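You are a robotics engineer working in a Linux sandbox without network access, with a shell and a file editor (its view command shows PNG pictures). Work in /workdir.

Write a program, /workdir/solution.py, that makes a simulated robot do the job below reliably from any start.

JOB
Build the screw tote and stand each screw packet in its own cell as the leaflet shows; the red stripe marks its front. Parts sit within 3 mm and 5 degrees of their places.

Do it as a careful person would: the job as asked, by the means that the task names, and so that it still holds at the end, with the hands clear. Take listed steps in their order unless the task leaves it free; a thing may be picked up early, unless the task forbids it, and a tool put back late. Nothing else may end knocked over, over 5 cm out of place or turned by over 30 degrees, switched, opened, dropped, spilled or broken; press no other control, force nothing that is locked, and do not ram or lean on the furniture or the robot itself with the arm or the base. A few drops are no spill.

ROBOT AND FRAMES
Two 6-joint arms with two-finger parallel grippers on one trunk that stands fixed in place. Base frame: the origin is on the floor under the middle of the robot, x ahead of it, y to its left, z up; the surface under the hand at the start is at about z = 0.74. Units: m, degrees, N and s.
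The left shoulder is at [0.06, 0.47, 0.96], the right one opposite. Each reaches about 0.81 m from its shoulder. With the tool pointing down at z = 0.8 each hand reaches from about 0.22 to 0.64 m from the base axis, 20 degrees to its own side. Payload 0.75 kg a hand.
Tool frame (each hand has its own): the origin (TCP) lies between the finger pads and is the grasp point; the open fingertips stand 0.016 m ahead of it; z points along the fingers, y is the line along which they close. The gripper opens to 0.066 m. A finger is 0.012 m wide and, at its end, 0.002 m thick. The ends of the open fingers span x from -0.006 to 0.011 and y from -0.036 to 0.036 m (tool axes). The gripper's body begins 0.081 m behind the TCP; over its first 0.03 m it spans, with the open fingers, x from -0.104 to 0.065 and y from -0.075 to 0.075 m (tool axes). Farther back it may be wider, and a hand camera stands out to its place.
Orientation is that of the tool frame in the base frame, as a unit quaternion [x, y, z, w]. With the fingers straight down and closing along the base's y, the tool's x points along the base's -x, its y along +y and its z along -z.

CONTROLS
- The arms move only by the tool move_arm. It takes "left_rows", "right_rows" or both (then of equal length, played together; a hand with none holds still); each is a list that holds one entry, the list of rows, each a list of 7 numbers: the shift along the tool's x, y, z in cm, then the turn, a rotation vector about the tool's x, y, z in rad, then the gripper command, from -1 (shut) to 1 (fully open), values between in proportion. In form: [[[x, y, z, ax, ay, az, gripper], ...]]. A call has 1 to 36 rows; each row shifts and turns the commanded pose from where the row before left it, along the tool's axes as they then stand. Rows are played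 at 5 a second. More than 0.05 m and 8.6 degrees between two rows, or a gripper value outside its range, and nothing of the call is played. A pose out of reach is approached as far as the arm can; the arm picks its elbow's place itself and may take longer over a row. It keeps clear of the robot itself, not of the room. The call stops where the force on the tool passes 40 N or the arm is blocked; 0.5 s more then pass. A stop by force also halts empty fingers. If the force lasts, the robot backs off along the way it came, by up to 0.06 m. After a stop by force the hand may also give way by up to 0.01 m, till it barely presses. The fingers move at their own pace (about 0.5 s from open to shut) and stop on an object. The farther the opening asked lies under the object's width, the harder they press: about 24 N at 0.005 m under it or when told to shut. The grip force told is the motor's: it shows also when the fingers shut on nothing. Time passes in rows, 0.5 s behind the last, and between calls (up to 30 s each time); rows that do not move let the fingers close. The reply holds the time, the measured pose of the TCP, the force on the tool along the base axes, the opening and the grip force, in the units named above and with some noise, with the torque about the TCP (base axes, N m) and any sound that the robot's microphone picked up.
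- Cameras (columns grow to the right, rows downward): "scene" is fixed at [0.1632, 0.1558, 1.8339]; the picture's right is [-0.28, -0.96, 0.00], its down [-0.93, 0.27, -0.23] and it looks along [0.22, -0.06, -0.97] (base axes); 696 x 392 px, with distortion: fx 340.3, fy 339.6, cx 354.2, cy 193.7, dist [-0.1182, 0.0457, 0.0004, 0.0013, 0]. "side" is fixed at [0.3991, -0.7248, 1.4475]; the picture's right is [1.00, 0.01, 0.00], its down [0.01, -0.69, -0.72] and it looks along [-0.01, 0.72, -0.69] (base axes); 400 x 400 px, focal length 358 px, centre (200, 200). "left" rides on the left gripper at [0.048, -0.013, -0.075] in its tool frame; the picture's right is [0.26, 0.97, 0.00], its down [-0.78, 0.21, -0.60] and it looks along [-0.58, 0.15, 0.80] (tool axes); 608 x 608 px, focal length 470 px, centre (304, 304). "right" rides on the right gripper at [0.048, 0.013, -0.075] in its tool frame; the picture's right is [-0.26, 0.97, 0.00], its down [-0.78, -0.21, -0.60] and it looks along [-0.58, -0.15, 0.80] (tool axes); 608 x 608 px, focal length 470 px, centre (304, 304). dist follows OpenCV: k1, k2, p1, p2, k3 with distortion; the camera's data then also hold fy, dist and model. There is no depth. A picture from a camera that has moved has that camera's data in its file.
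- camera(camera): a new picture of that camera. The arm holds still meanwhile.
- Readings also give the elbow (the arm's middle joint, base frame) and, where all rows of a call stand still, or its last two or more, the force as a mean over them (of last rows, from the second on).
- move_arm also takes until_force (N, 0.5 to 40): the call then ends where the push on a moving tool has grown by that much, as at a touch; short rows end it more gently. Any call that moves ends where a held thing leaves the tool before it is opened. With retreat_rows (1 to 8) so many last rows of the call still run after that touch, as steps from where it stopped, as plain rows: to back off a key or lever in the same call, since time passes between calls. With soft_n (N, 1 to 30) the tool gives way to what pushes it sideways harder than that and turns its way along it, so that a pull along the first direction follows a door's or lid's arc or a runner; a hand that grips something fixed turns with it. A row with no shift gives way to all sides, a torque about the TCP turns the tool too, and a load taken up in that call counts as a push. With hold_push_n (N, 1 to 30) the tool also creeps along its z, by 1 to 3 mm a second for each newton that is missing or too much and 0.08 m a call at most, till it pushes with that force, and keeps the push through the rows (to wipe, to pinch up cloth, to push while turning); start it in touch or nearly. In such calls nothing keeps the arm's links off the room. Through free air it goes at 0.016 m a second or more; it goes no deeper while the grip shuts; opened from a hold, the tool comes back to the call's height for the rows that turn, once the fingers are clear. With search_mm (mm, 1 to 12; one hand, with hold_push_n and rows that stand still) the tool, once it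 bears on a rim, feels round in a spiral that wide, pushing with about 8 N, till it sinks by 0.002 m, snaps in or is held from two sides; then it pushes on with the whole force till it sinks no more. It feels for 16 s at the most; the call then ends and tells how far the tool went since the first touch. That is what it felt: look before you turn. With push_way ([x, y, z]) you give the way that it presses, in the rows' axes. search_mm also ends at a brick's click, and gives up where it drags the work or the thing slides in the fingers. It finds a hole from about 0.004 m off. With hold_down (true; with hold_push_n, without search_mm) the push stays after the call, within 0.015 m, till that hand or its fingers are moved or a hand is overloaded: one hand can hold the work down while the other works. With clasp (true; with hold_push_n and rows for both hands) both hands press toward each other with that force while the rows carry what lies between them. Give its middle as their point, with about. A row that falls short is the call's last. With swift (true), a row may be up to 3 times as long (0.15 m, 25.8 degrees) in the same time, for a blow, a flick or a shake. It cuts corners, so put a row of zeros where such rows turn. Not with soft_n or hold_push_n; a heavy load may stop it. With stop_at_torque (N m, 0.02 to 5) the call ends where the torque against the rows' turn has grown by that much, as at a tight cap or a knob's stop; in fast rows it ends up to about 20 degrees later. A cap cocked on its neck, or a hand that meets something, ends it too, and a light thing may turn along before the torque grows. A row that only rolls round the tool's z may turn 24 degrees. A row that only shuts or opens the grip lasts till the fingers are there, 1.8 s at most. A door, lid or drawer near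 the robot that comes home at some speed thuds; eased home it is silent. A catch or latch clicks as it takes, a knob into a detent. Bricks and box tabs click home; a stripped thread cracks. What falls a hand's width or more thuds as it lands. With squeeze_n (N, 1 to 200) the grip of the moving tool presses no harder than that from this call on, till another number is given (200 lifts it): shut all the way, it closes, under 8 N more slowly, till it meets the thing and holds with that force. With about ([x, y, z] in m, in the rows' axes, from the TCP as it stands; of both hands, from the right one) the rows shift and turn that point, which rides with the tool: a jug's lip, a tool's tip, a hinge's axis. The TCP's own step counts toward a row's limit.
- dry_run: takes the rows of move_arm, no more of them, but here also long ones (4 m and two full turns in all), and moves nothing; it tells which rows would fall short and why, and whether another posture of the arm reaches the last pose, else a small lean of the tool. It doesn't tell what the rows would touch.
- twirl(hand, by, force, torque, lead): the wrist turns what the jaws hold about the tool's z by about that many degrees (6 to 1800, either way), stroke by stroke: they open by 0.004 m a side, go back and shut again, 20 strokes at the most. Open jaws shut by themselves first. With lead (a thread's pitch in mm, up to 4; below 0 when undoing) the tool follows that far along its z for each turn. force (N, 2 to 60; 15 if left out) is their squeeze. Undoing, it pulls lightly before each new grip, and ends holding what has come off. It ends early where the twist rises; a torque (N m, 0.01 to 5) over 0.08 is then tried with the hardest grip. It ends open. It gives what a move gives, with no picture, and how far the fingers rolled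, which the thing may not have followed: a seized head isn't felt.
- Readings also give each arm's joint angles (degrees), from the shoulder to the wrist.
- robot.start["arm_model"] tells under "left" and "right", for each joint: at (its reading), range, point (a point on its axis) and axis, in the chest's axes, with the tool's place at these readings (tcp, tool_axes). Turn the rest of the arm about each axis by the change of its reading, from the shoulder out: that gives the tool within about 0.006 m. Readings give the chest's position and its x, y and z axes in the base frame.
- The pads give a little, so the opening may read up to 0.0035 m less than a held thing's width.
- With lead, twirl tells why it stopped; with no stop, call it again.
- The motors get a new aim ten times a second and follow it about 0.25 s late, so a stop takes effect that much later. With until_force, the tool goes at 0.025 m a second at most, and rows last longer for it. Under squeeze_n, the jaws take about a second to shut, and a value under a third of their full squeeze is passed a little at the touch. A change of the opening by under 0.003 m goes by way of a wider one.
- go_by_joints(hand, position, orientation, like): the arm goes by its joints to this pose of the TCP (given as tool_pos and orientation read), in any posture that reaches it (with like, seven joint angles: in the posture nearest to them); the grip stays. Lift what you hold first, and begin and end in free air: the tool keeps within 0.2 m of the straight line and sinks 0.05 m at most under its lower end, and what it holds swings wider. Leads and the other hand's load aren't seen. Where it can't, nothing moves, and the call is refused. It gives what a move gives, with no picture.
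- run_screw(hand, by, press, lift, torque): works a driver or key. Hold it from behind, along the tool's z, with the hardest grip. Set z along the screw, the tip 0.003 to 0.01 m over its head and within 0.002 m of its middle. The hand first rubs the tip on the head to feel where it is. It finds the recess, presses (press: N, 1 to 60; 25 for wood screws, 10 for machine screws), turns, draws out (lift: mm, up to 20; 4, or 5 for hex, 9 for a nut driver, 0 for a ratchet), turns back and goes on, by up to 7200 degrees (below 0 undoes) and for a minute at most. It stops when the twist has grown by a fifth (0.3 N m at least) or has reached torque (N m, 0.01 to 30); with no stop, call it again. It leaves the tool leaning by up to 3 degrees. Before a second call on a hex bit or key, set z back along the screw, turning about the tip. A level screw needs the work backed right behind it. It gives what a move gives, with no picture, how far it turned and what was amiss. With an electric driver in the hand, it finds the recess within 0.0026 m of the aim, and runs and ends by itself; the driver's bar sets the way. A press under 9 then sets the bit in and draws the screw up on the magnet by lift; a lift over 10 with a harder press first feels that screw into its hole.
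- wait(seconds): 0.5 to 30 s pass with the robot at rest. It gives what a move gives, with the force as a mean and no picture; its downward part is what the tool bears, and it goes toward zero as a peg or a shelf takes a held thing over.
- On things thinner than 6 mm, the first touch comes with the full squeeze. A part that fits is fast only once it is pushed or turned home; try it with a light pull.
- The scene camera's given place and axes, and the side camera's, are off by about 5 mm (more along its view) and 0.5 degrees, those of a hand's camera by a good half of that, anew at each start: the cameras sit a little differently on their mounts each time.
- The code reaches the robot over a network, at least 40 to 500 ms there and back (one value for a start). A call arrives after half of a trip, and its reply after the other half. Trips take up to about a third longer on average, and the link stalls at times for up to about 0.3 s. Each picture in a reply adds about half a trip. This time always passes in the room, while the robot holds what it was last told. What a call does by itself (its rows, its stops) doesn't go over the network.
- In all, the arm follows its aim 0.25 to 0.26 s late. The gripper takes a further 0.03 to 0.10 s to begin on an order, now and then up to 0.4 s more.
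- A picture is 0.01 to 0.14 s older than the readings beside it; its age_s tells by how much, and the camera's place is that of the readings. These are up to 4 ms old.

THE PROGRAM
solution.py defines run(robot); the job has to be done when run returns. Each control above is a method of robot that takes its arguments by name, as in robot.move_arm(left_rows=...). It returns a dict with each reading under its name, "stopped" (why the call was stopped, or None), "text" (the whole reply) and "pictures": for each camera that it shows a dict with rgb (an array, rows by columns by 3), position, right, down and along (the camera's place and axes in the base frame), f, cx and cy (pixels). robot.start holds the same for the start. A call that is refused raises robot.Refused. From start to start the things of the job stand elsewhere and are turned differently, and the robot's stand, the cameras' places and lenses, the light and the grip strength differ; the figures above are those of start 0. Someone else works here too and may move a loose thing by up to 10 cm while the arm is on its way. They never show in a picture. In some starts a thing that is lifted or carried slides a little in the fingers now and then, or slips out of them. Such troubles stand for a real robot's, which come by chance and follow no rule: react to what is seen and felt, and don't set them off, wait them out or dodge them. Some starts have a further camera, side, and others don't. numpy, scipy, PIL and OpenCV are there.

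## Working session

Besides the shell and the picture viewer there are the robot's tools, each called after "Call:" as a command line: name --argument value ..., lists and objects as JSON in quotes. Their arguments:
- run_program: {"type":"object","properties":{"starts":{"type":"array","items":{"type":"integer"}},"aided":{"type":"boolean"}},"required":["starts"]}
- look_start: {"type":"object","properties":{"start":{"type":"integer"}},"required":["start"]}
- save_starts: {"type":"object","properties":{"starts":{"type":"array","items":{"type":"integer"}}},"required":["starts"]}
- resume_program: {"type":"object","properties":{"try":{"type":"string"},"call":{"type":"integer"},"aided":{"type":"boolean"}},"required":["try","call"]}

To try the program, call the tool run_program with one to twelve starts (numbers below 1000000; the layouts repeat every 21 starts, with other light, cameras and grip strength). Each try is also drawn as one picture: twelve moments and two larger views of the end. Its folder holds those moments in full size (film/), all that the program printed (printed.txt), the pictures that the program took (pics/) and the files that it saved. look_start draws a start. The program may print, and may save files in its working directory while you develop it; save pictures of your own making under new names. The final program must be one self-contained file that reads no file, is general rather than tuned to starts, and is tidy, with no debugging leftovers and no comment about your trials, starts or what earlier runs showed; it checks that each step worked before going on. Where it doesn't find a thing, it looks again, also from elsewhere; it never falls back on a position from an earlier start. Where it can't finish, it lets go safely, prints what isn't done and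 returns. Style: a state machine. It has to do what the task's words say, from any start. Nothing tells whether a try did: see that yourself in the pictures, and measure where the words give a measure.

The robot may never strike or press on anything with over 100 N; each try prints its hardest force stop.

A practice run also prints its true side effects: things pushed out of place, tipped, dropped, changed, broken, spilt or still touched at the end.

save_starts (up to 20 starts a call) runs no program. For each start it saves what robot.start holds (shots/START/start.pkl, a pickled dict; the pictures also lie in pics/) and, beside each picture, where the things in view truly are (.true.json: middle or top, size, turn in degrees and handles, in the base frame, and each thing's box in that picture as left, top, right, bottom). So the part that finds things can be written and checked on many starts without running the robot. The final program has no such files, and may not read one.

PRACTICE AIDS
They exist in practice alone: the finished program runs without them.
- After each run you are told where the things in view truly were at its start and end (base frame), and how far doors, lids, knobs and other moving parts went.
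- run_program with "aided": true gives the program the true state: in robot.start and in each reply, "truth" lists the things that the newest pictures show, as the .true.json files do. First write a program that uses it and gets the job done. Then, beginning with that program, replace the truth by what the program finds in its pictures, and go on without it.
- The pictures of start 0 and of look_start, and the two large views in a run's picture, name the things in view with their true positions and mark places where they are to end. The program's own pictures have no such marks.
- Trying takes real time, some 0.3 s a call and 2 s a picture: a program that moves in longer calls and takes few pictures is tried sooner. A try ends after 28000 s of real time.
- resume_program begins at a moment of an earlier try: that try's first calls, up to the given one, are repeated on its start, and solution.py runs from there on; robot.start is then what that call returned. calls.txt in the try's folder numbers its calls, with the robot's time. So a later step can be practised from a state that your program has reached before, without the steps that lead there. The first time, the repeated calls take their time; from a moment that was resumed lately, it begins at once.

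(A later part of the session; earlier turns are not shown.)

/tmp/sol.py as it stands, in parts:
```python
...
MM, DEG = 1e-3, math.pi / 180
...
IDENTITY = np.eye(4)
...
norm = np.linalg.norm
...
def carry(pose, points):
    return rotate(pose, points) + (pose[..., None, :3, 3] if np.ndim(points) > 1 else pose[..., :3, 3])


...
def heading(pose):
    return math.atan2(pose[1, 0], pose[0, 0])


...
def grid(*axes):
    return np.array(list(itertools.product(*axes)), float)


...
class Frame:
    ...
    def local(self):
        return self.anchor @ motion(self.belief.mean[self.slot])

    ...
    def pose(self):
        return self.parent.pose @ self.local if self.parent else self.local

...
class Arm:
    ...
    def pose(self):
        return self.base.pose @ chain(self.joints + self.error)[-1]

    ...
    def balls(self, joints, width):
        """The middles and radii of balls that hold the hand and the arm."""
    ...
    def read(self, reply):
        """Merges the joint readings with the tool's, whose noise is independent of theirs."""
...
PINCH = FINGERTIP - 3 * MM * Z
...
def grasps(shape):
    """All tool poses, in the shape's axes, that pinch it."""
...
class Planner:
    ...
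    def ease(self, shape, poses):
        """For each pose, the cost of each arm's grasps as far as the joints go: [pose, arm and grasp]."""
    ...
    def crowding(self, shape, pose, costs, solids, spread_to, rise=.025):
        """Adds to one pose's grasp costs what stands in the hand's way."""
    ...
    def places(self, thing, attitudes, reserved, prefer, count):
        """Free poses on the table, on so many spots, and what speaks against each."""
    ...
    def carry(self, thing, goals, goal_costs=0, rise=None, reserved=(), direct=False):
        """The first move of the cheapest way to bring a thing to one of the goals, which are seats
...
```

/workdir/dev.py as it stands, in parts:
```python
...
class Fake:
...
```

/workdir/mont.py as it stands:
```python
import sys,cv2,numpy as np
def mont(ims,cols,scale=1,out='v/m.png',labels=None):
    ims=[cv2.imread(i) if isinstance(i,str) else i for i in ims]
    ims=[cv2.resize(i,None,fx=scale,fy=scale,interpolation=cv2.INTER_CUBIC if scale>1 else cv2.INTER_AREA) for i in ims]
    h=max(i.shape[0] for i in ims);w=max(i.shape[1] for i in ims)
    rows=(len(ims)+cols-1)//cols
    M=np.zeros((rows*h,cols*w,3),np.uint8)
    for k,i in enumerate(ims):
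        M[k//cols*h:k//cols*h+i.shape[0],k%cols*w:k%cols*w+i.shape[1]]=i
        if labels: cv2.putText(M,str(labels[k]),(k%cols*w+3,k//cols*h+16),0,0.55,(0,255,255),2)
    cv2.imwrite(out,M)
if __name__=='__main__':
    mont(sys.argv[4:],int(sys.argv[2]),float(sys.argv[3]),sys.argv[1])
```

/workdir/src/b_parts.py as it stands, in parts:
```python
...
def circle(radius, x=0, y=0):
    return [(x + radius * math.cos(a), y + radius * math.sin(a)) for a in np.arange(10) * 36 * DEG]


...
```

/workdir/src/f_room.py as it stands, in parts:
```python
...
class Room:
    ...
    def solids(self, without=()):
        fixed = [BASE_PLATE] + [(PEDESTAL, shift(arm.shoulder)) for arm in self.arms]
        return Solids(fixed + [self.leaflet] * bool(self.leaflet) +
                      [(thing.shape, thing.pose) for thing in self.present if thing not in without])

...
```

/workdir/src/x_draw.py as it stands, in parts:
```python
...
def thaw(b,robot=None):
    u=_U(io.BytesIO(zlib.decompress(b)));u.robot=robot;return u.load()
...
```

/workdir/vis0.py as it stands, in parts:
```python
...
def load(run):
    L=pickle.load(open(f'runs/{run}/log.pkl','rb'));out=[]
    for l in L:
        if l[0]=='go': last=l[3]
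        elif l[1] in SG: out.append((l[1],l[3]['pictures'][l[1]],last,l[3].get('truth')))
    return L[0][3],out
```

```bash
cd /workdir && cat src/d_vision.py dev.py ed.py; ls /tmp/fail*
```

```text
# ---------------------------------------------------------------------------------------------
# Pictures
# ---------------------------------------------------------------------------------------------

DIRECTIONS = 8


def sample(image, pixels, how=cv2.INTER_LINEAR):
    flat = pixels.reshape(len(pixels), -1, 2).astype(np.float32)
    values = cv2.remap(image, flat, None, how, borderMode=cv2.BORDER_REPLICATE)
    return values.reshape(pixels.shape[:-1] + image.shape[2:])


def some(count, most):
    return np.unique(np.linspace(0, count - 1, min(count, most)).astype(int))


def anneal(guesses, rate, shake, blurs, count):
    """Random search: rates the guesses ever more sharply and breeds new ones from the best."""
    for blur in blurs[:-1]:
        best = guesses[np.argsort(-rate(guesses, blur))[:count // 25]]
        guesses = np.concatenate([best, shake(np.repeat(best, 24, 0), blur)])
    scores = rate(guesses, blurs[-1])
    return guesses[scores.argmax()], scores.max()


class View:
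    """One picture with its camera, its tints and its edges."""

    def __init__(self, picture, frame):
        self.frame = frame
        self.focal = np.array([picture['f'], picture.get('fy', picture['f'])])
        self.centre = np.array([picture['cx'], picture['cy']]) - .5
        self.distortion = picture.get('dist')
        self.raw = cv2.GaussianBlur(np.asarray(picture['rgb'], np.float32), (0, 0), .7)
        self.limit = np.array(self.raw.shape[1::-1]) - 1
        self.covered = np.pad(np.zeros(self.limit[::-1] - 5, np.uint8), 3, constant_values=1)

    def cover(self, points, margin, mask=None):
        """Marks the outline of these points as hidden."""
        local = carry(inverse(self.frame.pose), points)
        if local[:, 2].max() > .01:
            local[:, 2] = np.maximum(local[:, 2], .004)
            hull = cv2.convexHull(self.project(local).round().astype(np.int32))
            mask = self.covered if mask is None else mask
            cv2.fillConvexPoly(mask, hull, 1)
            cv2.polylines(mask, [hull], True, 1, max(1, 2 * margin))

    def cover_balls(self, centres, radii):
        local = carry(inverse(self.frame.pose), centres)
        for point, radius in zip(local, radii):
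            if point[2] > .4 * norm(point):
                size = self.focal[0] * radius * norm(point) / point[2] ** 2
                cv2.circle(self.covered, self.project(point).round().astype(int), int(size) + 2, 1, -1)

    def balance(self, table_points):
        """Scales the colours so that the table, which shows at these points, gets its usual grey."""
        pixels = self.pixels(table_points)
        pixels = pixels[self.shows(pixels)]
        colours = sample(self.raw, pixels) if len(pixels) > 30 else self.raw[::8, ::8].reshape(-1, 3)
        grey = colours[np.ptp(colours, axis=1) <= .3 * colours.max(1)]
        table = np.median(grey, 0) if len(grey) > 10 else np.array([120, 128, 131])
        self.image = (self.raw * [.47, .5, .515] / np.maximum(table, 10)).astype(np.float32)
        hue, self.saturation, self.value = cv2.split(cv2.cvtColor(self.image, cv2.COLOR_RGB2HSV))
        self.hue = (hue + 30) % 360 - 30
        self.tints = np.array([(self.hue > low) & (self.hue < high) & (self.saturation > least) & (self.value > .07)
                               for low, high, least in TINTS.values()])

    def tint(self, name):
        return self.tints[list(TINTS).index(name)]

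    def edge_distance(self):
        """For each direction, how far each pixel is from an edge that runs that way."""
        image = np.sqrt(self.image)
        along_x, along_y = cv2.Sobel(image, -1, 1, 0), cv2.Sobel(image, -1, 0, 1)
        strongest = (along_x ** 2 + along_y ** 2).argmax(2)[..., None]
        along_x, along_y = (np.take_along_axis(g, strongest, 2)[..., 0] * 1000 for g in (along_x, along_y))
        least = max(45, 3.2 * np.median(np.hypot(along_x, along_y)[::4, ::4]))
        edges = cv2.Canny(along_x.astype(np.int16), along_y.astype(np.int16), least, 1.8 * least, L2gradient=True) > 0
        direction = np.arctan2(along_y[edges], along_x[edges]) * DIRECTIONS / math.pi
        fields = []
        for i in range(DIRECTIONS):
            blank = np.ones(edges.shape, np.uint8)
            blank[edges] = np.abs((direction - i + DIRECTIONS / 2) % DIRECTIONS - DIRECTIONS / 2) > .9
            fields.append(cv2.distanceTransform(blank, cv2.DIST_L2, 3))
        return np.minimum(fields, 1000)

    def project(self, local):
        flat = local[..., :2] / np.maximum(local[..., 2:], 1e-3)
        if self.distortion is not None:
            k1, k2, p1, p2, k3 = self.distortion
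            flat = np.clip(flat, -2, 2)
            square = dot(flat, flat)[..., None]
            skew = 2 * (flat @ [p2, p1])[..., None]
            flat = flat * (1 + square * (k1 + square * (k2 + square * k3)) + skew) + square * [p2, p1]
        return flat * self.focal + self.centre

    def pixels(self, points):
        return self.project(carry(inverse(self.frame.pose), points))

    def ground(self, pixels, height):
        """Where the rays through these pixels meet a level."""
        matrix = np.array([[self.focal[0], 0, self.centre[0]], [0, self.focal[1], self.centre[1]], [0, 0, 1]])
        distortion = None if self.distortion is None else np.array(self.distortion, float)
        flat = cv2.undistortPoints(np.array(pixels, float).reshape(-1, 1, 2), matrix, distortion)[:, 0]
        pose = self.frame.pose
        rays = rotate(pose, np.c_[flat, np.ones(len(flat))])
        return pose[:3, 3] + rays * ((height - pose[2, 3]) / np.minimum(rays[:, 2], -1e-3))[:, None]

    def index(self, pixels):
        whole = np.clip(pixels + .5, 0, self.limit).astype(np.intp)
        return whole[..., 1], whole[..., 0]

    def shows(self, pixels):
        return self.covered[self.index(pixels)] == 0

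    def nearness(self, pixels, normals, blur):
        """One on an edge that runs across the normal, falling to zero away from it."""
        direction = np.round(np.arctan2(normals[..., 1], normals[..., 0]) * DIRECTIONS / math.pi).astype(int)
        return 1 / (1 + (self.edge_distance[(direction % DIRECTIONS, *self.index(pixels))] / blur) ** 2)

    def outline(self, shape, poses, chosen=slice(None)):
        """A shape's edge points in the camera's axes, their normals in the picture, whether they
        face the camera, and on which side the shape lies (zero where it is on both)."""
        local = inverse(self.frame.pose) @ poses
        edges, radius = shape.edges[chosen], shape.radius[chosen]
        points, tangents = carry(local, edges[:, 0]), rotate(local, edges[:, 1])
        sight = unit(inverse(local)[..., None, :3, 3] - edges[:, 0])
        across = unit(np.cross(tangents, points))
        first, second = dot(sight, edges[:, 2]), dot(sight, edges[:, 3])
        most, least = np.maximum(first, second), np.minimum(first, second)
        distinct = least * 6 * MM * self.focal[0] > np.minimum(2.5 * points[..., 2], 1.2)
        faces = (most > .05) & ((least < 0) | distinct) | (radius != 0)
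        faces &= (np.abs(dot(sight, edges[:, 1])) < .96) & (points[..., 2] > .02)
        side = np.sign(dot(across, rotate(local, edges[:, 2] + edges[:, 3]))) * (least < 0) + np.sign(radius)
        return points + radius[:, None] * across, unit(across[..., :2]), faces, side

    def visible(self, shape, pose, solids):
        """The numbers of the edge points that nothing hides."""
        points, _, faces, _ = self.outline(shape, pose)
        chosen = np.flatnonzero(faces & self.shows(self.project(points)))
        camera = self.frame.pose
        return chosen[~solids.hide(camera[:3, 3], carry(camera, points[chosen]))]

    def painted(self, thing, others):
        """The share of a thing that should show, and the share of that which has its tint."""
        points = carry(thing.pose, thing.shape.paint)
        pixels = self.pixels(points)
        shown = self.shows(pixels) & ~others.hide(self.frame.pose[:3, 3], points)
        right = self.tints[(thing.shape.paint_tint, *self.index(pixels))]
        return shown.mean(), right[shown].sum() / max(shown.sum(), 1)

    def groove(self, pose, solids):
        """Above zero if a groove shows on the +x face of a post at this pose, below zero if none does."""
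        eye = self.frame.pose[:3, 3]
        sight = unit(carry(inverse(pose), eye) - [.011, 0, .03])
        total = 0
        for rims, along, weight in ((grid([11], (-3.5, 3.5), range(5, 42, 4)), Z, 2.5 * sight[0] - .3),
                                    (grid((7.7, 8.6, 9.5), (-3.5, 3.5), [POST_TOP]), X, min(sight[2] - .4, .5))):
            points = carry(pose, rims * MM)
            pixels = self.pixels(points)
            normals = unit(self.pixels(points + rotate(pose, along) * MM) - pixels)[:, ::-1] * [1, -1]
            distance, found = self.trace(pixels, normals, 2, .035)
            shown = self.shows(pixels) & ~solids.hide(eye, points)
            total += np.clip(weight, 0, 1) * np.mean(shown * ((found & (np.abs(distance) < 1.2)) - .35))
        return 2 * total

    def trace(self, pixels, normals, reach, least=.017):
        """How far along each normal the nearest clear edge lies, and whether there is one."""
        steps = np.arange(-reach - 1, reach + 1.1, .5)
        line = pixels[:, None] + steps[:, None] * normals[:, None]
        sideways = (normals[:, ::-1] * [1, -1])[:, None]
        profile = sum(sample(self.image, line + k * sideways, cv2.INTER_CUBIC) for k in (-1.2, 0, 1.2)) / 3
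        slope = norm(profile[:, 2:] - profile[:, :-2], axis=2)
        before, here, after = slope[:, :-2], slope[:, 1:-1], slope[:, 2:]
        contrast = here / (norm(profile[:, 2:-2], axis=2) + .25)
        peak = (here >= before) & (here >= after) & (contrast > least)
        merit = peak * np.sqrt(np.minimum(contrast, .12)) * np.exp(-(steps[2:-2] / reach) ** 2)
        best = np.arange(len(pixels)), merit.argmax(1)
        bend = np.minimum(before[best] - 2 * here[best] + after[best], -1e-9)
        return steps[2:-2][best[1]] + np.clip(.25 * (before[best] - after[best]) / bend, -.25, .25), peak[best]

    def search(self, shape, guesses, taken, tumble=False, count=750):
        """The best pose of a shape near any of the guesses, and its score. Taken pixels tell nothing."""
        edges, dabs = some(len(shape.edges), 170), some(len(shape.paint), 70)
        pixel = np.median(norm(guesses[:, :3, 3] - self.frame.pose[:3, 3], axis=1)) / self.focal[0]
        unknown = (self.covered | taken) > 0

        def rate(poses, blur):
            points, normals, faces, side = self.outline(shape, poses, edges)
            pixels = self.project(points)
            weight = faces * (.5 + .5 * np.abs(side))
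            near = np.where(unknown[self.index(pixels)], .3, self.nearness(pixels, normals, blur))
            at = self.index(self.pixels(carry(poses, shape.paint[dabs])))
            filled = np.where(unknown[at], .35, self.tints[(shape.paint_tint[dabs], *at)])
            return dot(near, weight) / (weight.sum(1) + 1e-9) * filled.mean(1)

        def shake(poses, blur):
            steps = RANDOM.normal(size=(len(poses), 6)) * blur * pixel * (1 if tumble else np.array([1, 1, 0, 0, 0, 1]))
            arm = rotate(poses, shape.corners - shape.middle)
            steps[:, 3:] /= np.sqrt((dot(arm, arm)[..., None] - arm ** 2).max(1))
            middle = carry(poses, shape.middle)
            return shift(middle) @ motion(steps) @ shift(-middle) @ poses

        first = max(2.5, .14 * shape.size / pixel)
        return anneal(guesses, rate, shake, np.geomspace(first, 1.2, 9 if tumble else 5), count)


class Fit:
    """Fits the edges of some things to one picture, within what the belief allows."""

    def __init__(self, view, things, scenery):
        self.view, self.things, self.belief = view, things, view.frame.belief
        self.scenery = [thing for thing in scenery if thing not in things]
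        self.start = self.belief.mean.copy()
        jacobian = np.vstack([thing.relative_jacobian(view.frame) for thing in things])
        values, vectors = np.linalg.eigh(jacobian @ self.belief.cov @ jacobian.T)
        sigmas = np.sqrt(np.maximum(values, 1e-12))
        self.root = (vectors * sigmas).reshape(len(things), 6, -1)
        self.gain = self.belief.cov @ jacobian.T @ vectors / sigmas
        self.state = np.zeros(len(values))      # in standard deviations
        self.cov = np.eye(len(values))
        self.shares = {thing: (0, 0.0) for thing in things}
        self.count, self.quality = 0, 0.0
        try:
            if self.select() and self.capture():
                self.refine()
        finally:
            self.belief.mean = self.start.copy()

    def move_to(self, state):
        self.state = state
        self.belief.mean = self.start + self.gain @ state

    def select(self):
        solids = Solids.of(self.scenery + self.things)
        self.chosen = [self.view.visible(thing.shape, thing.pose, solids) for thing in self.things]
        self.count = sum(map(len, self.chosen))
        return self.count >= 10

    def flow(self, thing, root, points):
        """The pixels of points in the camera's axes, and how they move with the state."""
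        local = inverse(self.view.frame.pose) @ thing.pose
        axes = local[:3, :3].T[:, None]
        moves = np.concatenate([axes + 0 * points, np.cross(axes, points - local[:3, 3])])
        pixels = self.view.project(points)
        return pixels, np.moveaxis(self.view.project(points + 1e-5 * moves) - pixels, 0, -1) / 1e-5 @ root

    def edges(self):
        rows = []
        for number, (thing, root, chosen) in enumerate(zip(self.things, self.root, self.chosen)):
            points, normals, _, side = self.view.outline(thing.shape, thing.pose, chosen)
            segment = thing.shape.segment[chosen]
            rows.append((*self.flow(thing, root, points), normals, side, np.bincount(segment)[segment],
                         points[:, 2], np.full(len(chosen), number)))
        return map(np.concatenate, zip(*rows))

    def dabs(self):
        rows, camera, solids = [], self.view.frame.pose, Solids.of(self.scenery)
        for thing, root in zip(self.things, self.root):
            points = carry(thing.pose, thing.shape.paint)
            shown = self.view.shows(self.view.pixels(points)) & ~solids.hide(camera[:3, 3], points)
            rows.append((*self.flow(thing, root, carry(inverse(camera), points[shown])), thing.shape.paint_tint[shown]))
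        return map(np.concatenate, zip(*rows))

    def capture(self):
        """Searches for the rough fit, where the doubt spans more than a few pixels."""
        pixels, flow, normals = (a[some(len(a), 130)] for a in itertools.islice(self.edges(), 3))
        _, spans, ways = np.linalg.svd(np.einsum('ni,nik->nk', normals, flow) / math.sqrt(len(flow)), False)
        if spans[0] < 1.3:
            return True
        spans, ways = spans[:8], ways[:8]
        spots, spot_flow, tints = (a[some(len(a), 60)] for a in self.dabs())
        flow, spot_flow = flow @ ways.T, spot_flow @ ways.T

        def rate(states, blur):
            near = self.view.nearness(pixels + np.tensordot(states, flow, (1, 2)), normals, blur).mean(1)
            filled = self.view.tints[(tints, *self.view.index(spots + np.tensordot(states, spot_flow, (1, 2))))]
            return near + .5 * filled.sum(1) / (len(tints) + 3) - .004 * dot(states, states)

        def shake(states, blur):
            return states + RANDOM.normal(size=states.shape) * np.minimum(.5 * blur / (spans + 1e-9), .5)

        first = max(2.0, min(spans[0] / 3, 12))
        guesses = RANDOM.normal(size=(3000 if spans[0] > 5 else 750, len(spans))) * np.minimum(spans / first, 1.2)
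        guesses[0] = 0
        best, _ = anneal(guesses, rate, shake, np.geomspace(first, 1.5, 3 + int(2.5 * math.log(first))), 750)
        self.move_to(best @ ways)
        return self.select()

    def refine(self):
        for reach in (3.5, 2.5, 2, 2):
            pixels, flow, normals, side, peers, depth, owner = self.edges()
            distance, found = self.view.trace(pixels, normals, reach)
            swell = .25 * side[:, None] * (owner[:, None] == np.arange(len(self.things)))
            slopes = np.c_[np.einsum('ni,nik->nk', normals, flow), swell]
            state = np.r_[self.state, np.zeros(len(self.things))]
            wanted = distance + slopes @ state
            trust = found / (.4 ** 2 + peers * (.2 ** 2 + (.06 * MM * self.view.focal[0] / depth) ** 2))
            for scale in (reach / 2, reach / 3, reach / 4):
                weight = trust / (1 + ((wanted - slopes @ state) / scale) ** 2)
                cov = np.linalg.inv(np.eye(len(state)) + slopes.T * weight @ slopes)
                state = cov @ (slopes.T @ (weight * wanted))
            self.move_to(state[:len(self.state)])
        self.cov = cov[:len(self.state), :len(self.state)]
        good = found & (np.abs(wanted - slopes @ state) < np.maximum(.8, .25 * MM * self.view.focal[0] / depth))
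        self.quality = good.mean()
        self.shares = {thing: ((owner == i).sum(), good[owner == i].sum() / max((owner == i).sum(), 1))
                       for i, thing in enumerate(self.things)}

    @property
    def merit(self):
        return self.quality - .003 * self.state @ self.state

    def accept(self):
        self.belief.mean = self.start + self.gain @ self.state
        self.belief.cov -= self.gain @ (np.eye(len(self.cov)) - self.cov) @ self.gain.T
        self.belief.cov = (self.belief.cov + self.belief.cov.T) / 2
"""offline helpers: from dev import *"""
import glob,pickle,json,sys,time,types
import numpy as np,cv2
from mont import mont
def source(dev=False): return '\n\n'.join(open(f).read() for f in sorted(glob.glob('/workdir/src/[a-w]_*.py')))
S=types.ModuleType('sol');sys.modules['sol']=S
open('/tmp/sol.py','w').write(source()+'\n\n'+open('/workdir/src/x_draw.py').read());exec(compile(open('/tmp/sol.py').read(),'/tmp/sol.py','exec'),S.__dict__)
globals().update({k:v for k,v in S.__dict__.items() if not k.startswith('__')})
np.set_printoptions(linewidth=200,suppress=True,precision=2)
class Fake:
    class Refused(Exception): pass
    def __init__(s,start): s.start=start
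import os
def picfile(run,n):
    """the picture taken by log call n"""
    calls=[l.split() for l in open(f'{run}/calls.txt')];k=sum(c[3]=='camera' for c in calls[:n-1+FIRST(run)])-sum(c[3]=='camera' for c in calls[:FIRST(run)])
    fs=sorted((f for f in glob.glob(f'{run}/pics/*.png') if not os.path.basename(f).startswith('000')),key=lambda f:int(os.path.basename(f).split('_')[0]))
    return fs[k-1]
def FIRST(run): return 0
def snap(run,n):
    if not run.startswith('runs'): run=glob.glob(f'/workdir/runs/{run}*')[0]
    room,frame,pic=thaw(open(f'{run}/v{n:04d}.snap','rb').read())
    vs=sorted(glob.glob(f'{run}/v*.snap'));k=vs.index(f'{run}/v{n:04d}.snap')
    fs=sorted((f for f in glob.glob(f'{run}/pics/*.png')),key=lambda f:int(os.path.basename(f).split('_')[0]))
    pic['rgb']=cv2.imread(fs[k-len(vs)])[...,::-1].copy();return room,room.view(pic,frame)
def sub(f,*pairs):
    p=[g for g in __import__('glob').glob(f'/workdir/src/{f}_*.py')][0];s=open(p).read()
    for a,b in zip(pairs[::2],pairs[1::2]):
        if isinstance(a,tuple):
            assert s.count(a[0])==1,(s.count(a[0]),a[0]);i=s.index(a[0]);j=s.index(a[1],i+1) if a[1] else len(s);s=s[:i]+b+s[j:]
        else:
            assert s.count(a)==1,(s.count(a),a);s=s.replace(a,b)
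    open(p,'w').write(s)
/tmp/fail21_1.snap
/tmp/fail21_2.snap
/tmp/fail21_3.snap
/tmp/fail22_1.snap
/tmp/fail22_2.snap
/tmp/fail22_3.snap
/tmp/fail24_1.snap
/tmp/fail24_2.snap
/tmp/fail24_3.snap
/tmp/fail25_1.snap
/tmp/fail25_2.snap
/tmp/fail25_3.snap
/tmp/fail26_1.snap
/tmp/fail26_2.snap
/tmp/fail26_3.snap
/tmp/fail27_1.snap
/tmp/fail27_2.snap
/tmp/fail27_3.snap
/tmp/fail28_1.snap
/tmp/fail28_2.snap
/tmp/fail28_3.snap
/tmp/fail29_1.snap
/tmp/fail29_2.snap
/tmp/fail29_3.snap
/tmp/fail30_1.snap
/tmp/fail30_2.snap
/tmp/fail30_3.snap
/tmp/fail31_1.snap
/tmp/fail31_2.snap
/tmp/fail31_3.snap
/tmp/fail32_1.snap
/tmp/fail32_2.snap
/tmp/fail32_3.snap
```

```bash
cd /workdir && cat > t.py <<'E'
from dev import *
for n in ('24_1','31_1','30_1'):
    j=thaw(open(f'/tmp/fail{n}.snap','rb').read(),Fake(None));r=j.room;p=j.planner
    seat=j.goals[0];th=[t for t in r.present if t.shape is seat.shape and not t.seat][0]
    print(n,th.name,th.middle*1000,heading(th.pose)/DEG,'floor',r.floor.middle*1000,heading(r.floor.pose)/DEG)
    goals=r.floor.pose@seat.local@th.shape.symmetries
    c=p.ease(th.shape,np.concatenate([[th.pose],goals]));so=r.solids([th])
    print(' ease',np.isfinite(c).reshape(len(c),2,-1).sum(2).tolist(),(c[0]+c[1:].min(0)).min())
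    c2=np.array([p.crowding(th.shape,th.pose,c[0],so,opening)]+[p.crowding(th.shape,g,k,so,release,seat.entry+.015) for g,k in zip(goals,c[1:])])
    print(' crowd',np.isfinite(c2).reshape(len(c),2,-1).sum(2).tolist(),(c2[0]+c2[1:].min(0)).min())
    h=grasps(th.shape)
    for nm,cc,ps in (('src',c[0],th.pose),('srcC',c2[0],th.pose),('g0',c2[1],goals[0]),('g1',c2[2],goals[1])):
        idx=np.argsort(cc)[:8];idx=idx[np.isfinite(cc[idx])]
        print(' ',nm,[(('L','R')[i//len(h.poses)],(carry(h.poses[i%len(h.poses)],PINCH)*1000).round().tolist(),h.poses[i%len(h.poses)][:3,2].round(1).tolist(),round(cc[i],1)) for i in idx])
E
python3 t.py | sed 's/np.float64//g'
```

```text
24_1 handle [652.05 395.62 805.62] -95.37099558060926 floor [407.96  60.06 749.  ] -89.99833691585444
 ease [[6, 0], [87, 59], [87, 59]] 5.009584551712557
 crowd [[0, 0], [71, 41], [71, 41]] inf
  src [('L', [-70.0, 0.0, 58.0], [-0.3, 0.0, -1.0], (2.9)), ('L', [-70.0, 0.0, 58.0], [-0.3, 0.0, -1.0], (2.9)), ('L', [70.0, 0.0, 58.0], [0.3, 0.0, -1.0], (2.9)), ('L', [70.0, 0.0, 58.0], [0.3, 0.0, -1.0], (2.9)), ('L', [56.0, 0.0, 88.0], [0.5, 0.0, -0.9], (3.4)), ('L', [56.0, 0.0, 88.0], [0.5, 0.0, -0.9], (3.4))]
  srcC []
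  g0 [('L', [0.0, 0.0, 104.0], [0.0, 0.0, -1.0], (0.0)), ('L', [0.0, 0.0, 104.0], [0.0, 0.0, -1.0], (0.0)), ('L', [0.0, 0.0, 104.0], [0.3, 0.0, -1.0], (0.2)), ('L', [0.0, 0.0, 104.0], [0.3, 0.0, -1.0], (0.2)), ('L', [-30.0, 0.0, 104.0], [0.0, 0.0, -1.0], (0.6)), ('L', [-30.0, 0.0, 104.0], [0.0, 0.0, -1.0], (0.6)), ('L', [30.0, 0.0, 104.0], [0.0, 0.0, -1.0], (0.6)), ('L', [30.0, 0.0, 104.0], [0.0, 0.0, -1.0], (0.6))]
  g1 [('L', [0.0, 0.0, 104.0], [0.0, 0.0, -1.0], (0.0)), ('L', [0.0, 0.0, 104.0], [0.0, 0.0, -1.0], (0.0)), ('L', [0.0, 0.0, 104.0], [-0.3, 0.0, -1.0], (0.2)), ('L', [0.0, 0.0, 104.0], [-0.3, 0.0, -1.0], (0.2)), ('L', [-30.0, 0.0, 104.0], [0.0, 0.0, -1.0], (0.6)), ('L', [-30.0, 0.0, 104.0], [0.0, 0.0, -1.0], (0.6)), ('L', [30.0, 0.0, 104.0], [0.0, 0.0, -1.0], (0.6)), ('L', [30.0, 0.0, 104.0], [0.0, 0.0, -1.0], (0.6))]
31_1 handle [648.72 413.24 805.62] -96.64954602944763 floor [340.03  29.91 749.  ] -90.00072742159736
 ease [[6, 0], [88, 76], [88, 76]] 4.964460193746981
 crowd [[0, 0], [74, 60], [74, 60]] inf
  src [('L', [70.0, 0.0, 58.0], [0.3, 0.0, -1.0], (2.8)), ('L', [70.0, 0.0, 58.0], [0.3, 0.0, -1.0], (2.8)), ('L', [-70.0, 0.0, 58.0], [-0.3, 0.0, -1.0], (2.8)), ('L', [-70.0, 0.0, 58.0], [-0.3, 0.0, -1.0], (2.9)), ('L', [-56.0, 0.0, 88.0], [-0.5, 0.0, -0.9], (3.4)), ('L', [-56.0, 0.0, 88.0], [-0.5, 0.0, -0.9], (3.4))]
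  srcC []
  g0 [('L', [0.0, 0.0, 104.0], [0.0, 0.0, -1.0], (0.0)), ('L', [0.0, 0.0, 104.0], [0.0, 0.0, -1.0], (0.0)), ('R', [0.0, 0.0, 104.0], [-0.3, 0.0, -1.0], (0.2)), ('L', [0.0, 0.0, 104.0], [0.3, 0.0, -1.0], (0.2)), ('R', [0.0, 0.0, 104.0], [-0.3, 0.0, -1.0], (0.2)), ('L', [0.0, 0.0, 104.0], [0.3, 0.0, -1.0], (0.2)), ('L', [30.0, 0.0, 104.0], [0.0, 0.0, -1.0], (0.6)), ('L', [30.0, 0.0, 104.0], [0.0, 0.0, -1.0], (0.6))]
  g1 [('L', [0.0, 0.0, 104.0], [0.0, 0.0, -1.0], (0.0)), ('L', [0.0, 0.0, 104.0], [0.0, 0.0, -1.0], (0.0)), ('R', [0.0, 0.0, 104.0], [0.3, 0.0, -1.0], (0.2)), ('L', [0.0, 0.0, 104.0], [-0.3, 0.0, -1.0], (0.2)), ('R', [0.0, 0.0, 104.0], [0.3, 0.0, -1.0], (0.2)), ('L', [0.0, 0.0, 104.0], [-0.3, 0.0, -1.0], (0.2)), ('L', [30.0, 0.0, 104.0], [0.0, 0.0, -1.0], (0.6)), ('L', [-30.0, 0.0, 104.0], [0.0, 0.0, -1.0], (0.6))]
30_1 orange packet [ 509.24 -473.5   772.98] 115.95631404214218 floor [355.85  10.66 749.  ] -89.98438871528478
 ease [[0, 162], [131, 120], [131, 120]] 0.10619550571488177
 crowd [[0, 140], [5, 0], [5, 0]] inf
  src [('R', [0.0, 0.0, 52.0], [0.0, 0.0, -1.0], (0.0)), ('R', [0.0, 0.0, 52.0], [0.0, 0.0, -1.0], (0.0)), ('R', [0.0, 0.0, 33.0], [0.0, 0.0, -1.0], (0.0)), ('R', [0.0, 0.0, 52.0], [0.0, 0.0, -1.0], (0.0)), ('R', [0.0, 0.0, 33.0], [0.0, 0.0, -1.0], (0.0)), ('R', [0.0, 0.0, 14.0], [0.0, 0.0, -1.0], (0.0)), ('R', [0.0, 0.0, 33.0], [0.0, 0.0, -1.0], (0.0)), ('R', [0.0, 0.0, 33.0], [0.0, 0.0, -1.0], (0.0))]
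  srcC [('R', [0.0, 0.0, 52.0], [0.0, 0.0, -1.0], (0.0)), ('R', [0.0, 0.0, 52.0], [0.0, 0.0, -1.0], (0.0)), ('R', [0.0, 0.0, 52.0], [0.0, 0.0, -1.0], (0.0)), ('R', [0.0, 0.0, 33.0], [0.0, 0.0, -1.0], (0.0)), ('R', [0.0, 0.0, 14.0], [0.0, 0.0, -1.0], (0.0)), ('R', [0.0, 0.0, 33.0], [0.0, 0.0, -1.0], (0.0)), ('R', [0.0, 0.0, 33.0], [0.0, 0.0, -1.0], (0.0)), ('R', [0.0, 0.0, 33.0], [0.0, 0.0, -1.0], (0.0))]
  g0 [('L', [0.0, 9.0, 54.0], [0.0, 0.0, -1.0], (0.5)), ('L', [0.0, 9.0, 54.0], [0.0, 0.0, -1.0], (0.5)), ('L', [0.0, 9.0, 60.0], [0.0, 0.0, -1.0], (0.6)), ('L', [0.0, 9.0, 60.0], [0.0, 0.0, -1.0], (0.6)), ('L', [0.0, 0.0, 52.0], [0.0, 0.0, -1.0], (0.7))]
  g1 [('L', [0.0, -9.0, 54.0], [0.0, 0.0, -1.0], (0.5)), ('L', [0.0, -9.0, 54.0], [0.0, 0.0, -1.0], (0.5)), ('L', [0.0, -9.0, 60.0], [0.0, 0.0, -1.0], (0.6)), ('L', [0.0, -9.0, 60.0], [0.0, 0.0, -1.0], (0.6)), ('L', [0.0, 0.0, 52.0], [0.0, 0.0, -1.0], (0.7))]
```

```bash
cd /workdir && cat > t.py <<'E'
import json,glob,numpy as np
for s in list(range(20))+[105,106,107,108]:
    f=glob.glob(f'shots/{s}/pics/*scene.true.json')[0];T=json.load(open(f))
    T=T if isinstance(T,list) else T.get('things',T)
    if s==0: print(T[0])
    o=[]
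    for t in T:
        n=t['name'];m=t.get('middle') or t.get('top')
        if any(k in n for k in('handle','floor')): o.append(f"{n} {np.round(m[:2],3)} r{np.hypot(m[0]-.06,abs(m[1])-.47):.3f} t{t.get('turn',t.get('turn_deg'))}")
    print(s,o)
E
python3 t.py
```

```text
{'name': 'tote floor', 'centre': [0.514, 0.067, 0.749], 'size': [0.25, 0.16, 0.018], 'yaw': -91.0, 'tilt': 0, 'foot_top_z': [0.74, 0.758], 'box': [309, 127, 394, 192]}Traceback (most recent call last):
  File "/workdir/t.py", line 9, in <module>
    if any(k in n for k in('handle','floor')): o.append(f"{n} {np.round(m[:2],3)} r{np.hypot(m[0]-.06,abs(m[1])-.47):.3f} t{t.get('turn',t.get('turn_deg'))}")
                                                                        ~^^^^
TypeError: 'NoneType' object is not subscriptable
```

```bash
cd /workdir && sed -i "s/m=t.get('middle') or t.get('top')/m=t['centre']/; s/t.get('turn',t.get('turn_deg'))/t['yaw']/; /if s==0/d" t.py && python3 t.py
```

```text
0 ['tote floor [0.514 0.067] r0.607 t-91.0', 'handle board [0.59  0.418] r0.533 t-62.0']
1 ['tote floor [0.491 0.053] r0.600 t-83.0', 'handle board [0.557 0.425] r0.499 t-85.0']
2 ['tote floor [ 0.552 -0.067] r0.636 t-90.0', 'handle board [0.613 0.237] r0.600 t-86.0']
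3 ['tote floor [0.593 0.099] r0.649 t-90.0', 'handle board [0.659 0.382] r0.605 t-96.0']
4 ['tote floor [0.473 0.08 ] r0.568 t-89.0', 'handle board [0.588 0.301] r0.554 t-96.0']
5 ['tote floor [0.471 0.026] r0.605 t-90.0', 'handle board [0.598 0.363] r0.549 t-69.0']
6 ['tote floor [0.533 0.023] r0.651 t-96.0', 'handle board [0.566 0.317] r0.529 t-91.0']
7 ['tote floor [ 0.497 -0.048] r0.607 t-85.0', 'handle board [0.6   0.237] r0.588 t-95.0']
8 ['tote floor [0.549 0.006] r0.674 t-91.0', 'handle board [0.599 0.286] r0.570 t-105.0']
9 ['tote floor [0.549 0.023] r0.663 t-88.0', 'handle board [0.609 0.356] r0.561 t-90.0']
10 ['tote floor [0.578 0.113] r0.629 t-101.0', 'handle board [0.639 0.418] r0.581 t-97.0']
11 ['tote floor [0.471 0.242] r0.470 t-89.0', 'handle board [0.571 0.571] r0.521 t-74.0']
12 ['tote floor [0.44  0.013] r0.594 t-92.0', 'handle board [0.556 0.331] r0.515 t-87.0']
13 ['tote floor [0.533 0.004] r0.664 t-94.0', 'handle board [0.625 0.286] r0.594 t-106.0']
14 ['tote floor [ 0.478 -0.007] r0.624 t-91.0', 'handle board [0.583 0.338] r0.539 t-79.0']
15 ['tote floor [0.552 0.105] r0.613 t89.0', 'handle board [0.632 0.375] r0.580 t-102.0']
16 ['tote floor [0.498 0.04 ] r0.614 t-91.0', 'handle board [0.595 0.29 ] r0.564 t-105.0']
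17 ['tote floor [0.532 0.029] r0.646 t-90.0', 'handle board [0.627 0.291] r0.595 t-86.0']
18 ['tote floor [0.583 0.104] r0.638 t-92.0', 'handle board [0.646 0.418] r0.588 t-82.0']
19 ['tote floor [0.534 0.046] r0.636 t-91.0', 'handle board [0.555 0.356] r0.508 t-86.0']
105 ['tote floor [0.514 0.067] r0.607 t-91.0', 'handle board [0.59  0.418] r0.533 t-62.0']
106 ['tote floor [0.491 0.053] r0.600 t-84.0', 'handle board [0.557 0.425] r0.499 t-85.0']
107 ['tote floor [ 0.552 -0.067] r0.636 t-90.0', 'handle board [0.612 0.238] r0.599 t-86.0']
108 ['tote floor [0.593 0.099] r0.649 t-90.0', 'handle board [0.659 0.382] r0.605 t-96.0']
```

```bash
cd /workdir && cat >> dev.py <<'E'
def top(room,marks=(),name=None):
    im=np.full((560,1100,3),255,np.uint8);P=lambda p:np.c_[550-p[:,1]*700,660-p[:,0]*700].astype(np.int32)
    t=room.table;cv2.polylines(im,[cv2.convexHull(P(grid(t[:,0],t[:,1])))],True,(0,0,0))
    for a in room.arms:
        cv2.circle(im,tuple(map(int,P(a.shoulder[None])[0])),int(.595*700),(200,200,200))
        m,r=a.balls(a.joints,a.width)
        for c,k in zip(P(m),r): cv2.circle(im,tuple(map(int,c)),int(k*700),(230,230,230))
    C=dict(red=(0,0,255),orange=(0,128,255),yellow=(0,200,200),green=(0,160,0),blue=(255,0,0),purple=(200,0,160))
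    for sh,po in [(t.shape,t.pose) for t in room.present]+[room.leaflet]:
        for c in carry(po,sh.corners).reshape(-1,8,3): cv2.polylines(im,[cv2.convexHull(P(c))],True,C.get(sh.tint,(40,70,110)),1,cv2.LINE_AA)
    for c in P(np.array(marks).reshape(-1,3)): cv2.circle(im,tuple(map(int,c)),2,(0,0,0),-1)
    if name: cv2.imwrite(name,im)
    return im
E
cat > t.py <<'E'
from dev import *
j=thaw(open(f'/tmp/fail30_1.snap','rb').read(),Fake(None));r=j.room;p=j.planner
seat=j.goals[0];th=[t for t in r.present if t.shape is seat.shape and not t.seat][0]
goals=r.floor.pose@seat.local@th.shape.symmetries
middle = (th.middle + 2 * goals[:, :3, 3].mean(0)) / 3
more,toll=p.places(th,[IDENTITY],(),lambda s:2*norm(s-middle,axis=1),30)
top(r,more[:,:3,3],'v/a.png')
E
python3 t.py
```

```text
(no output)
```

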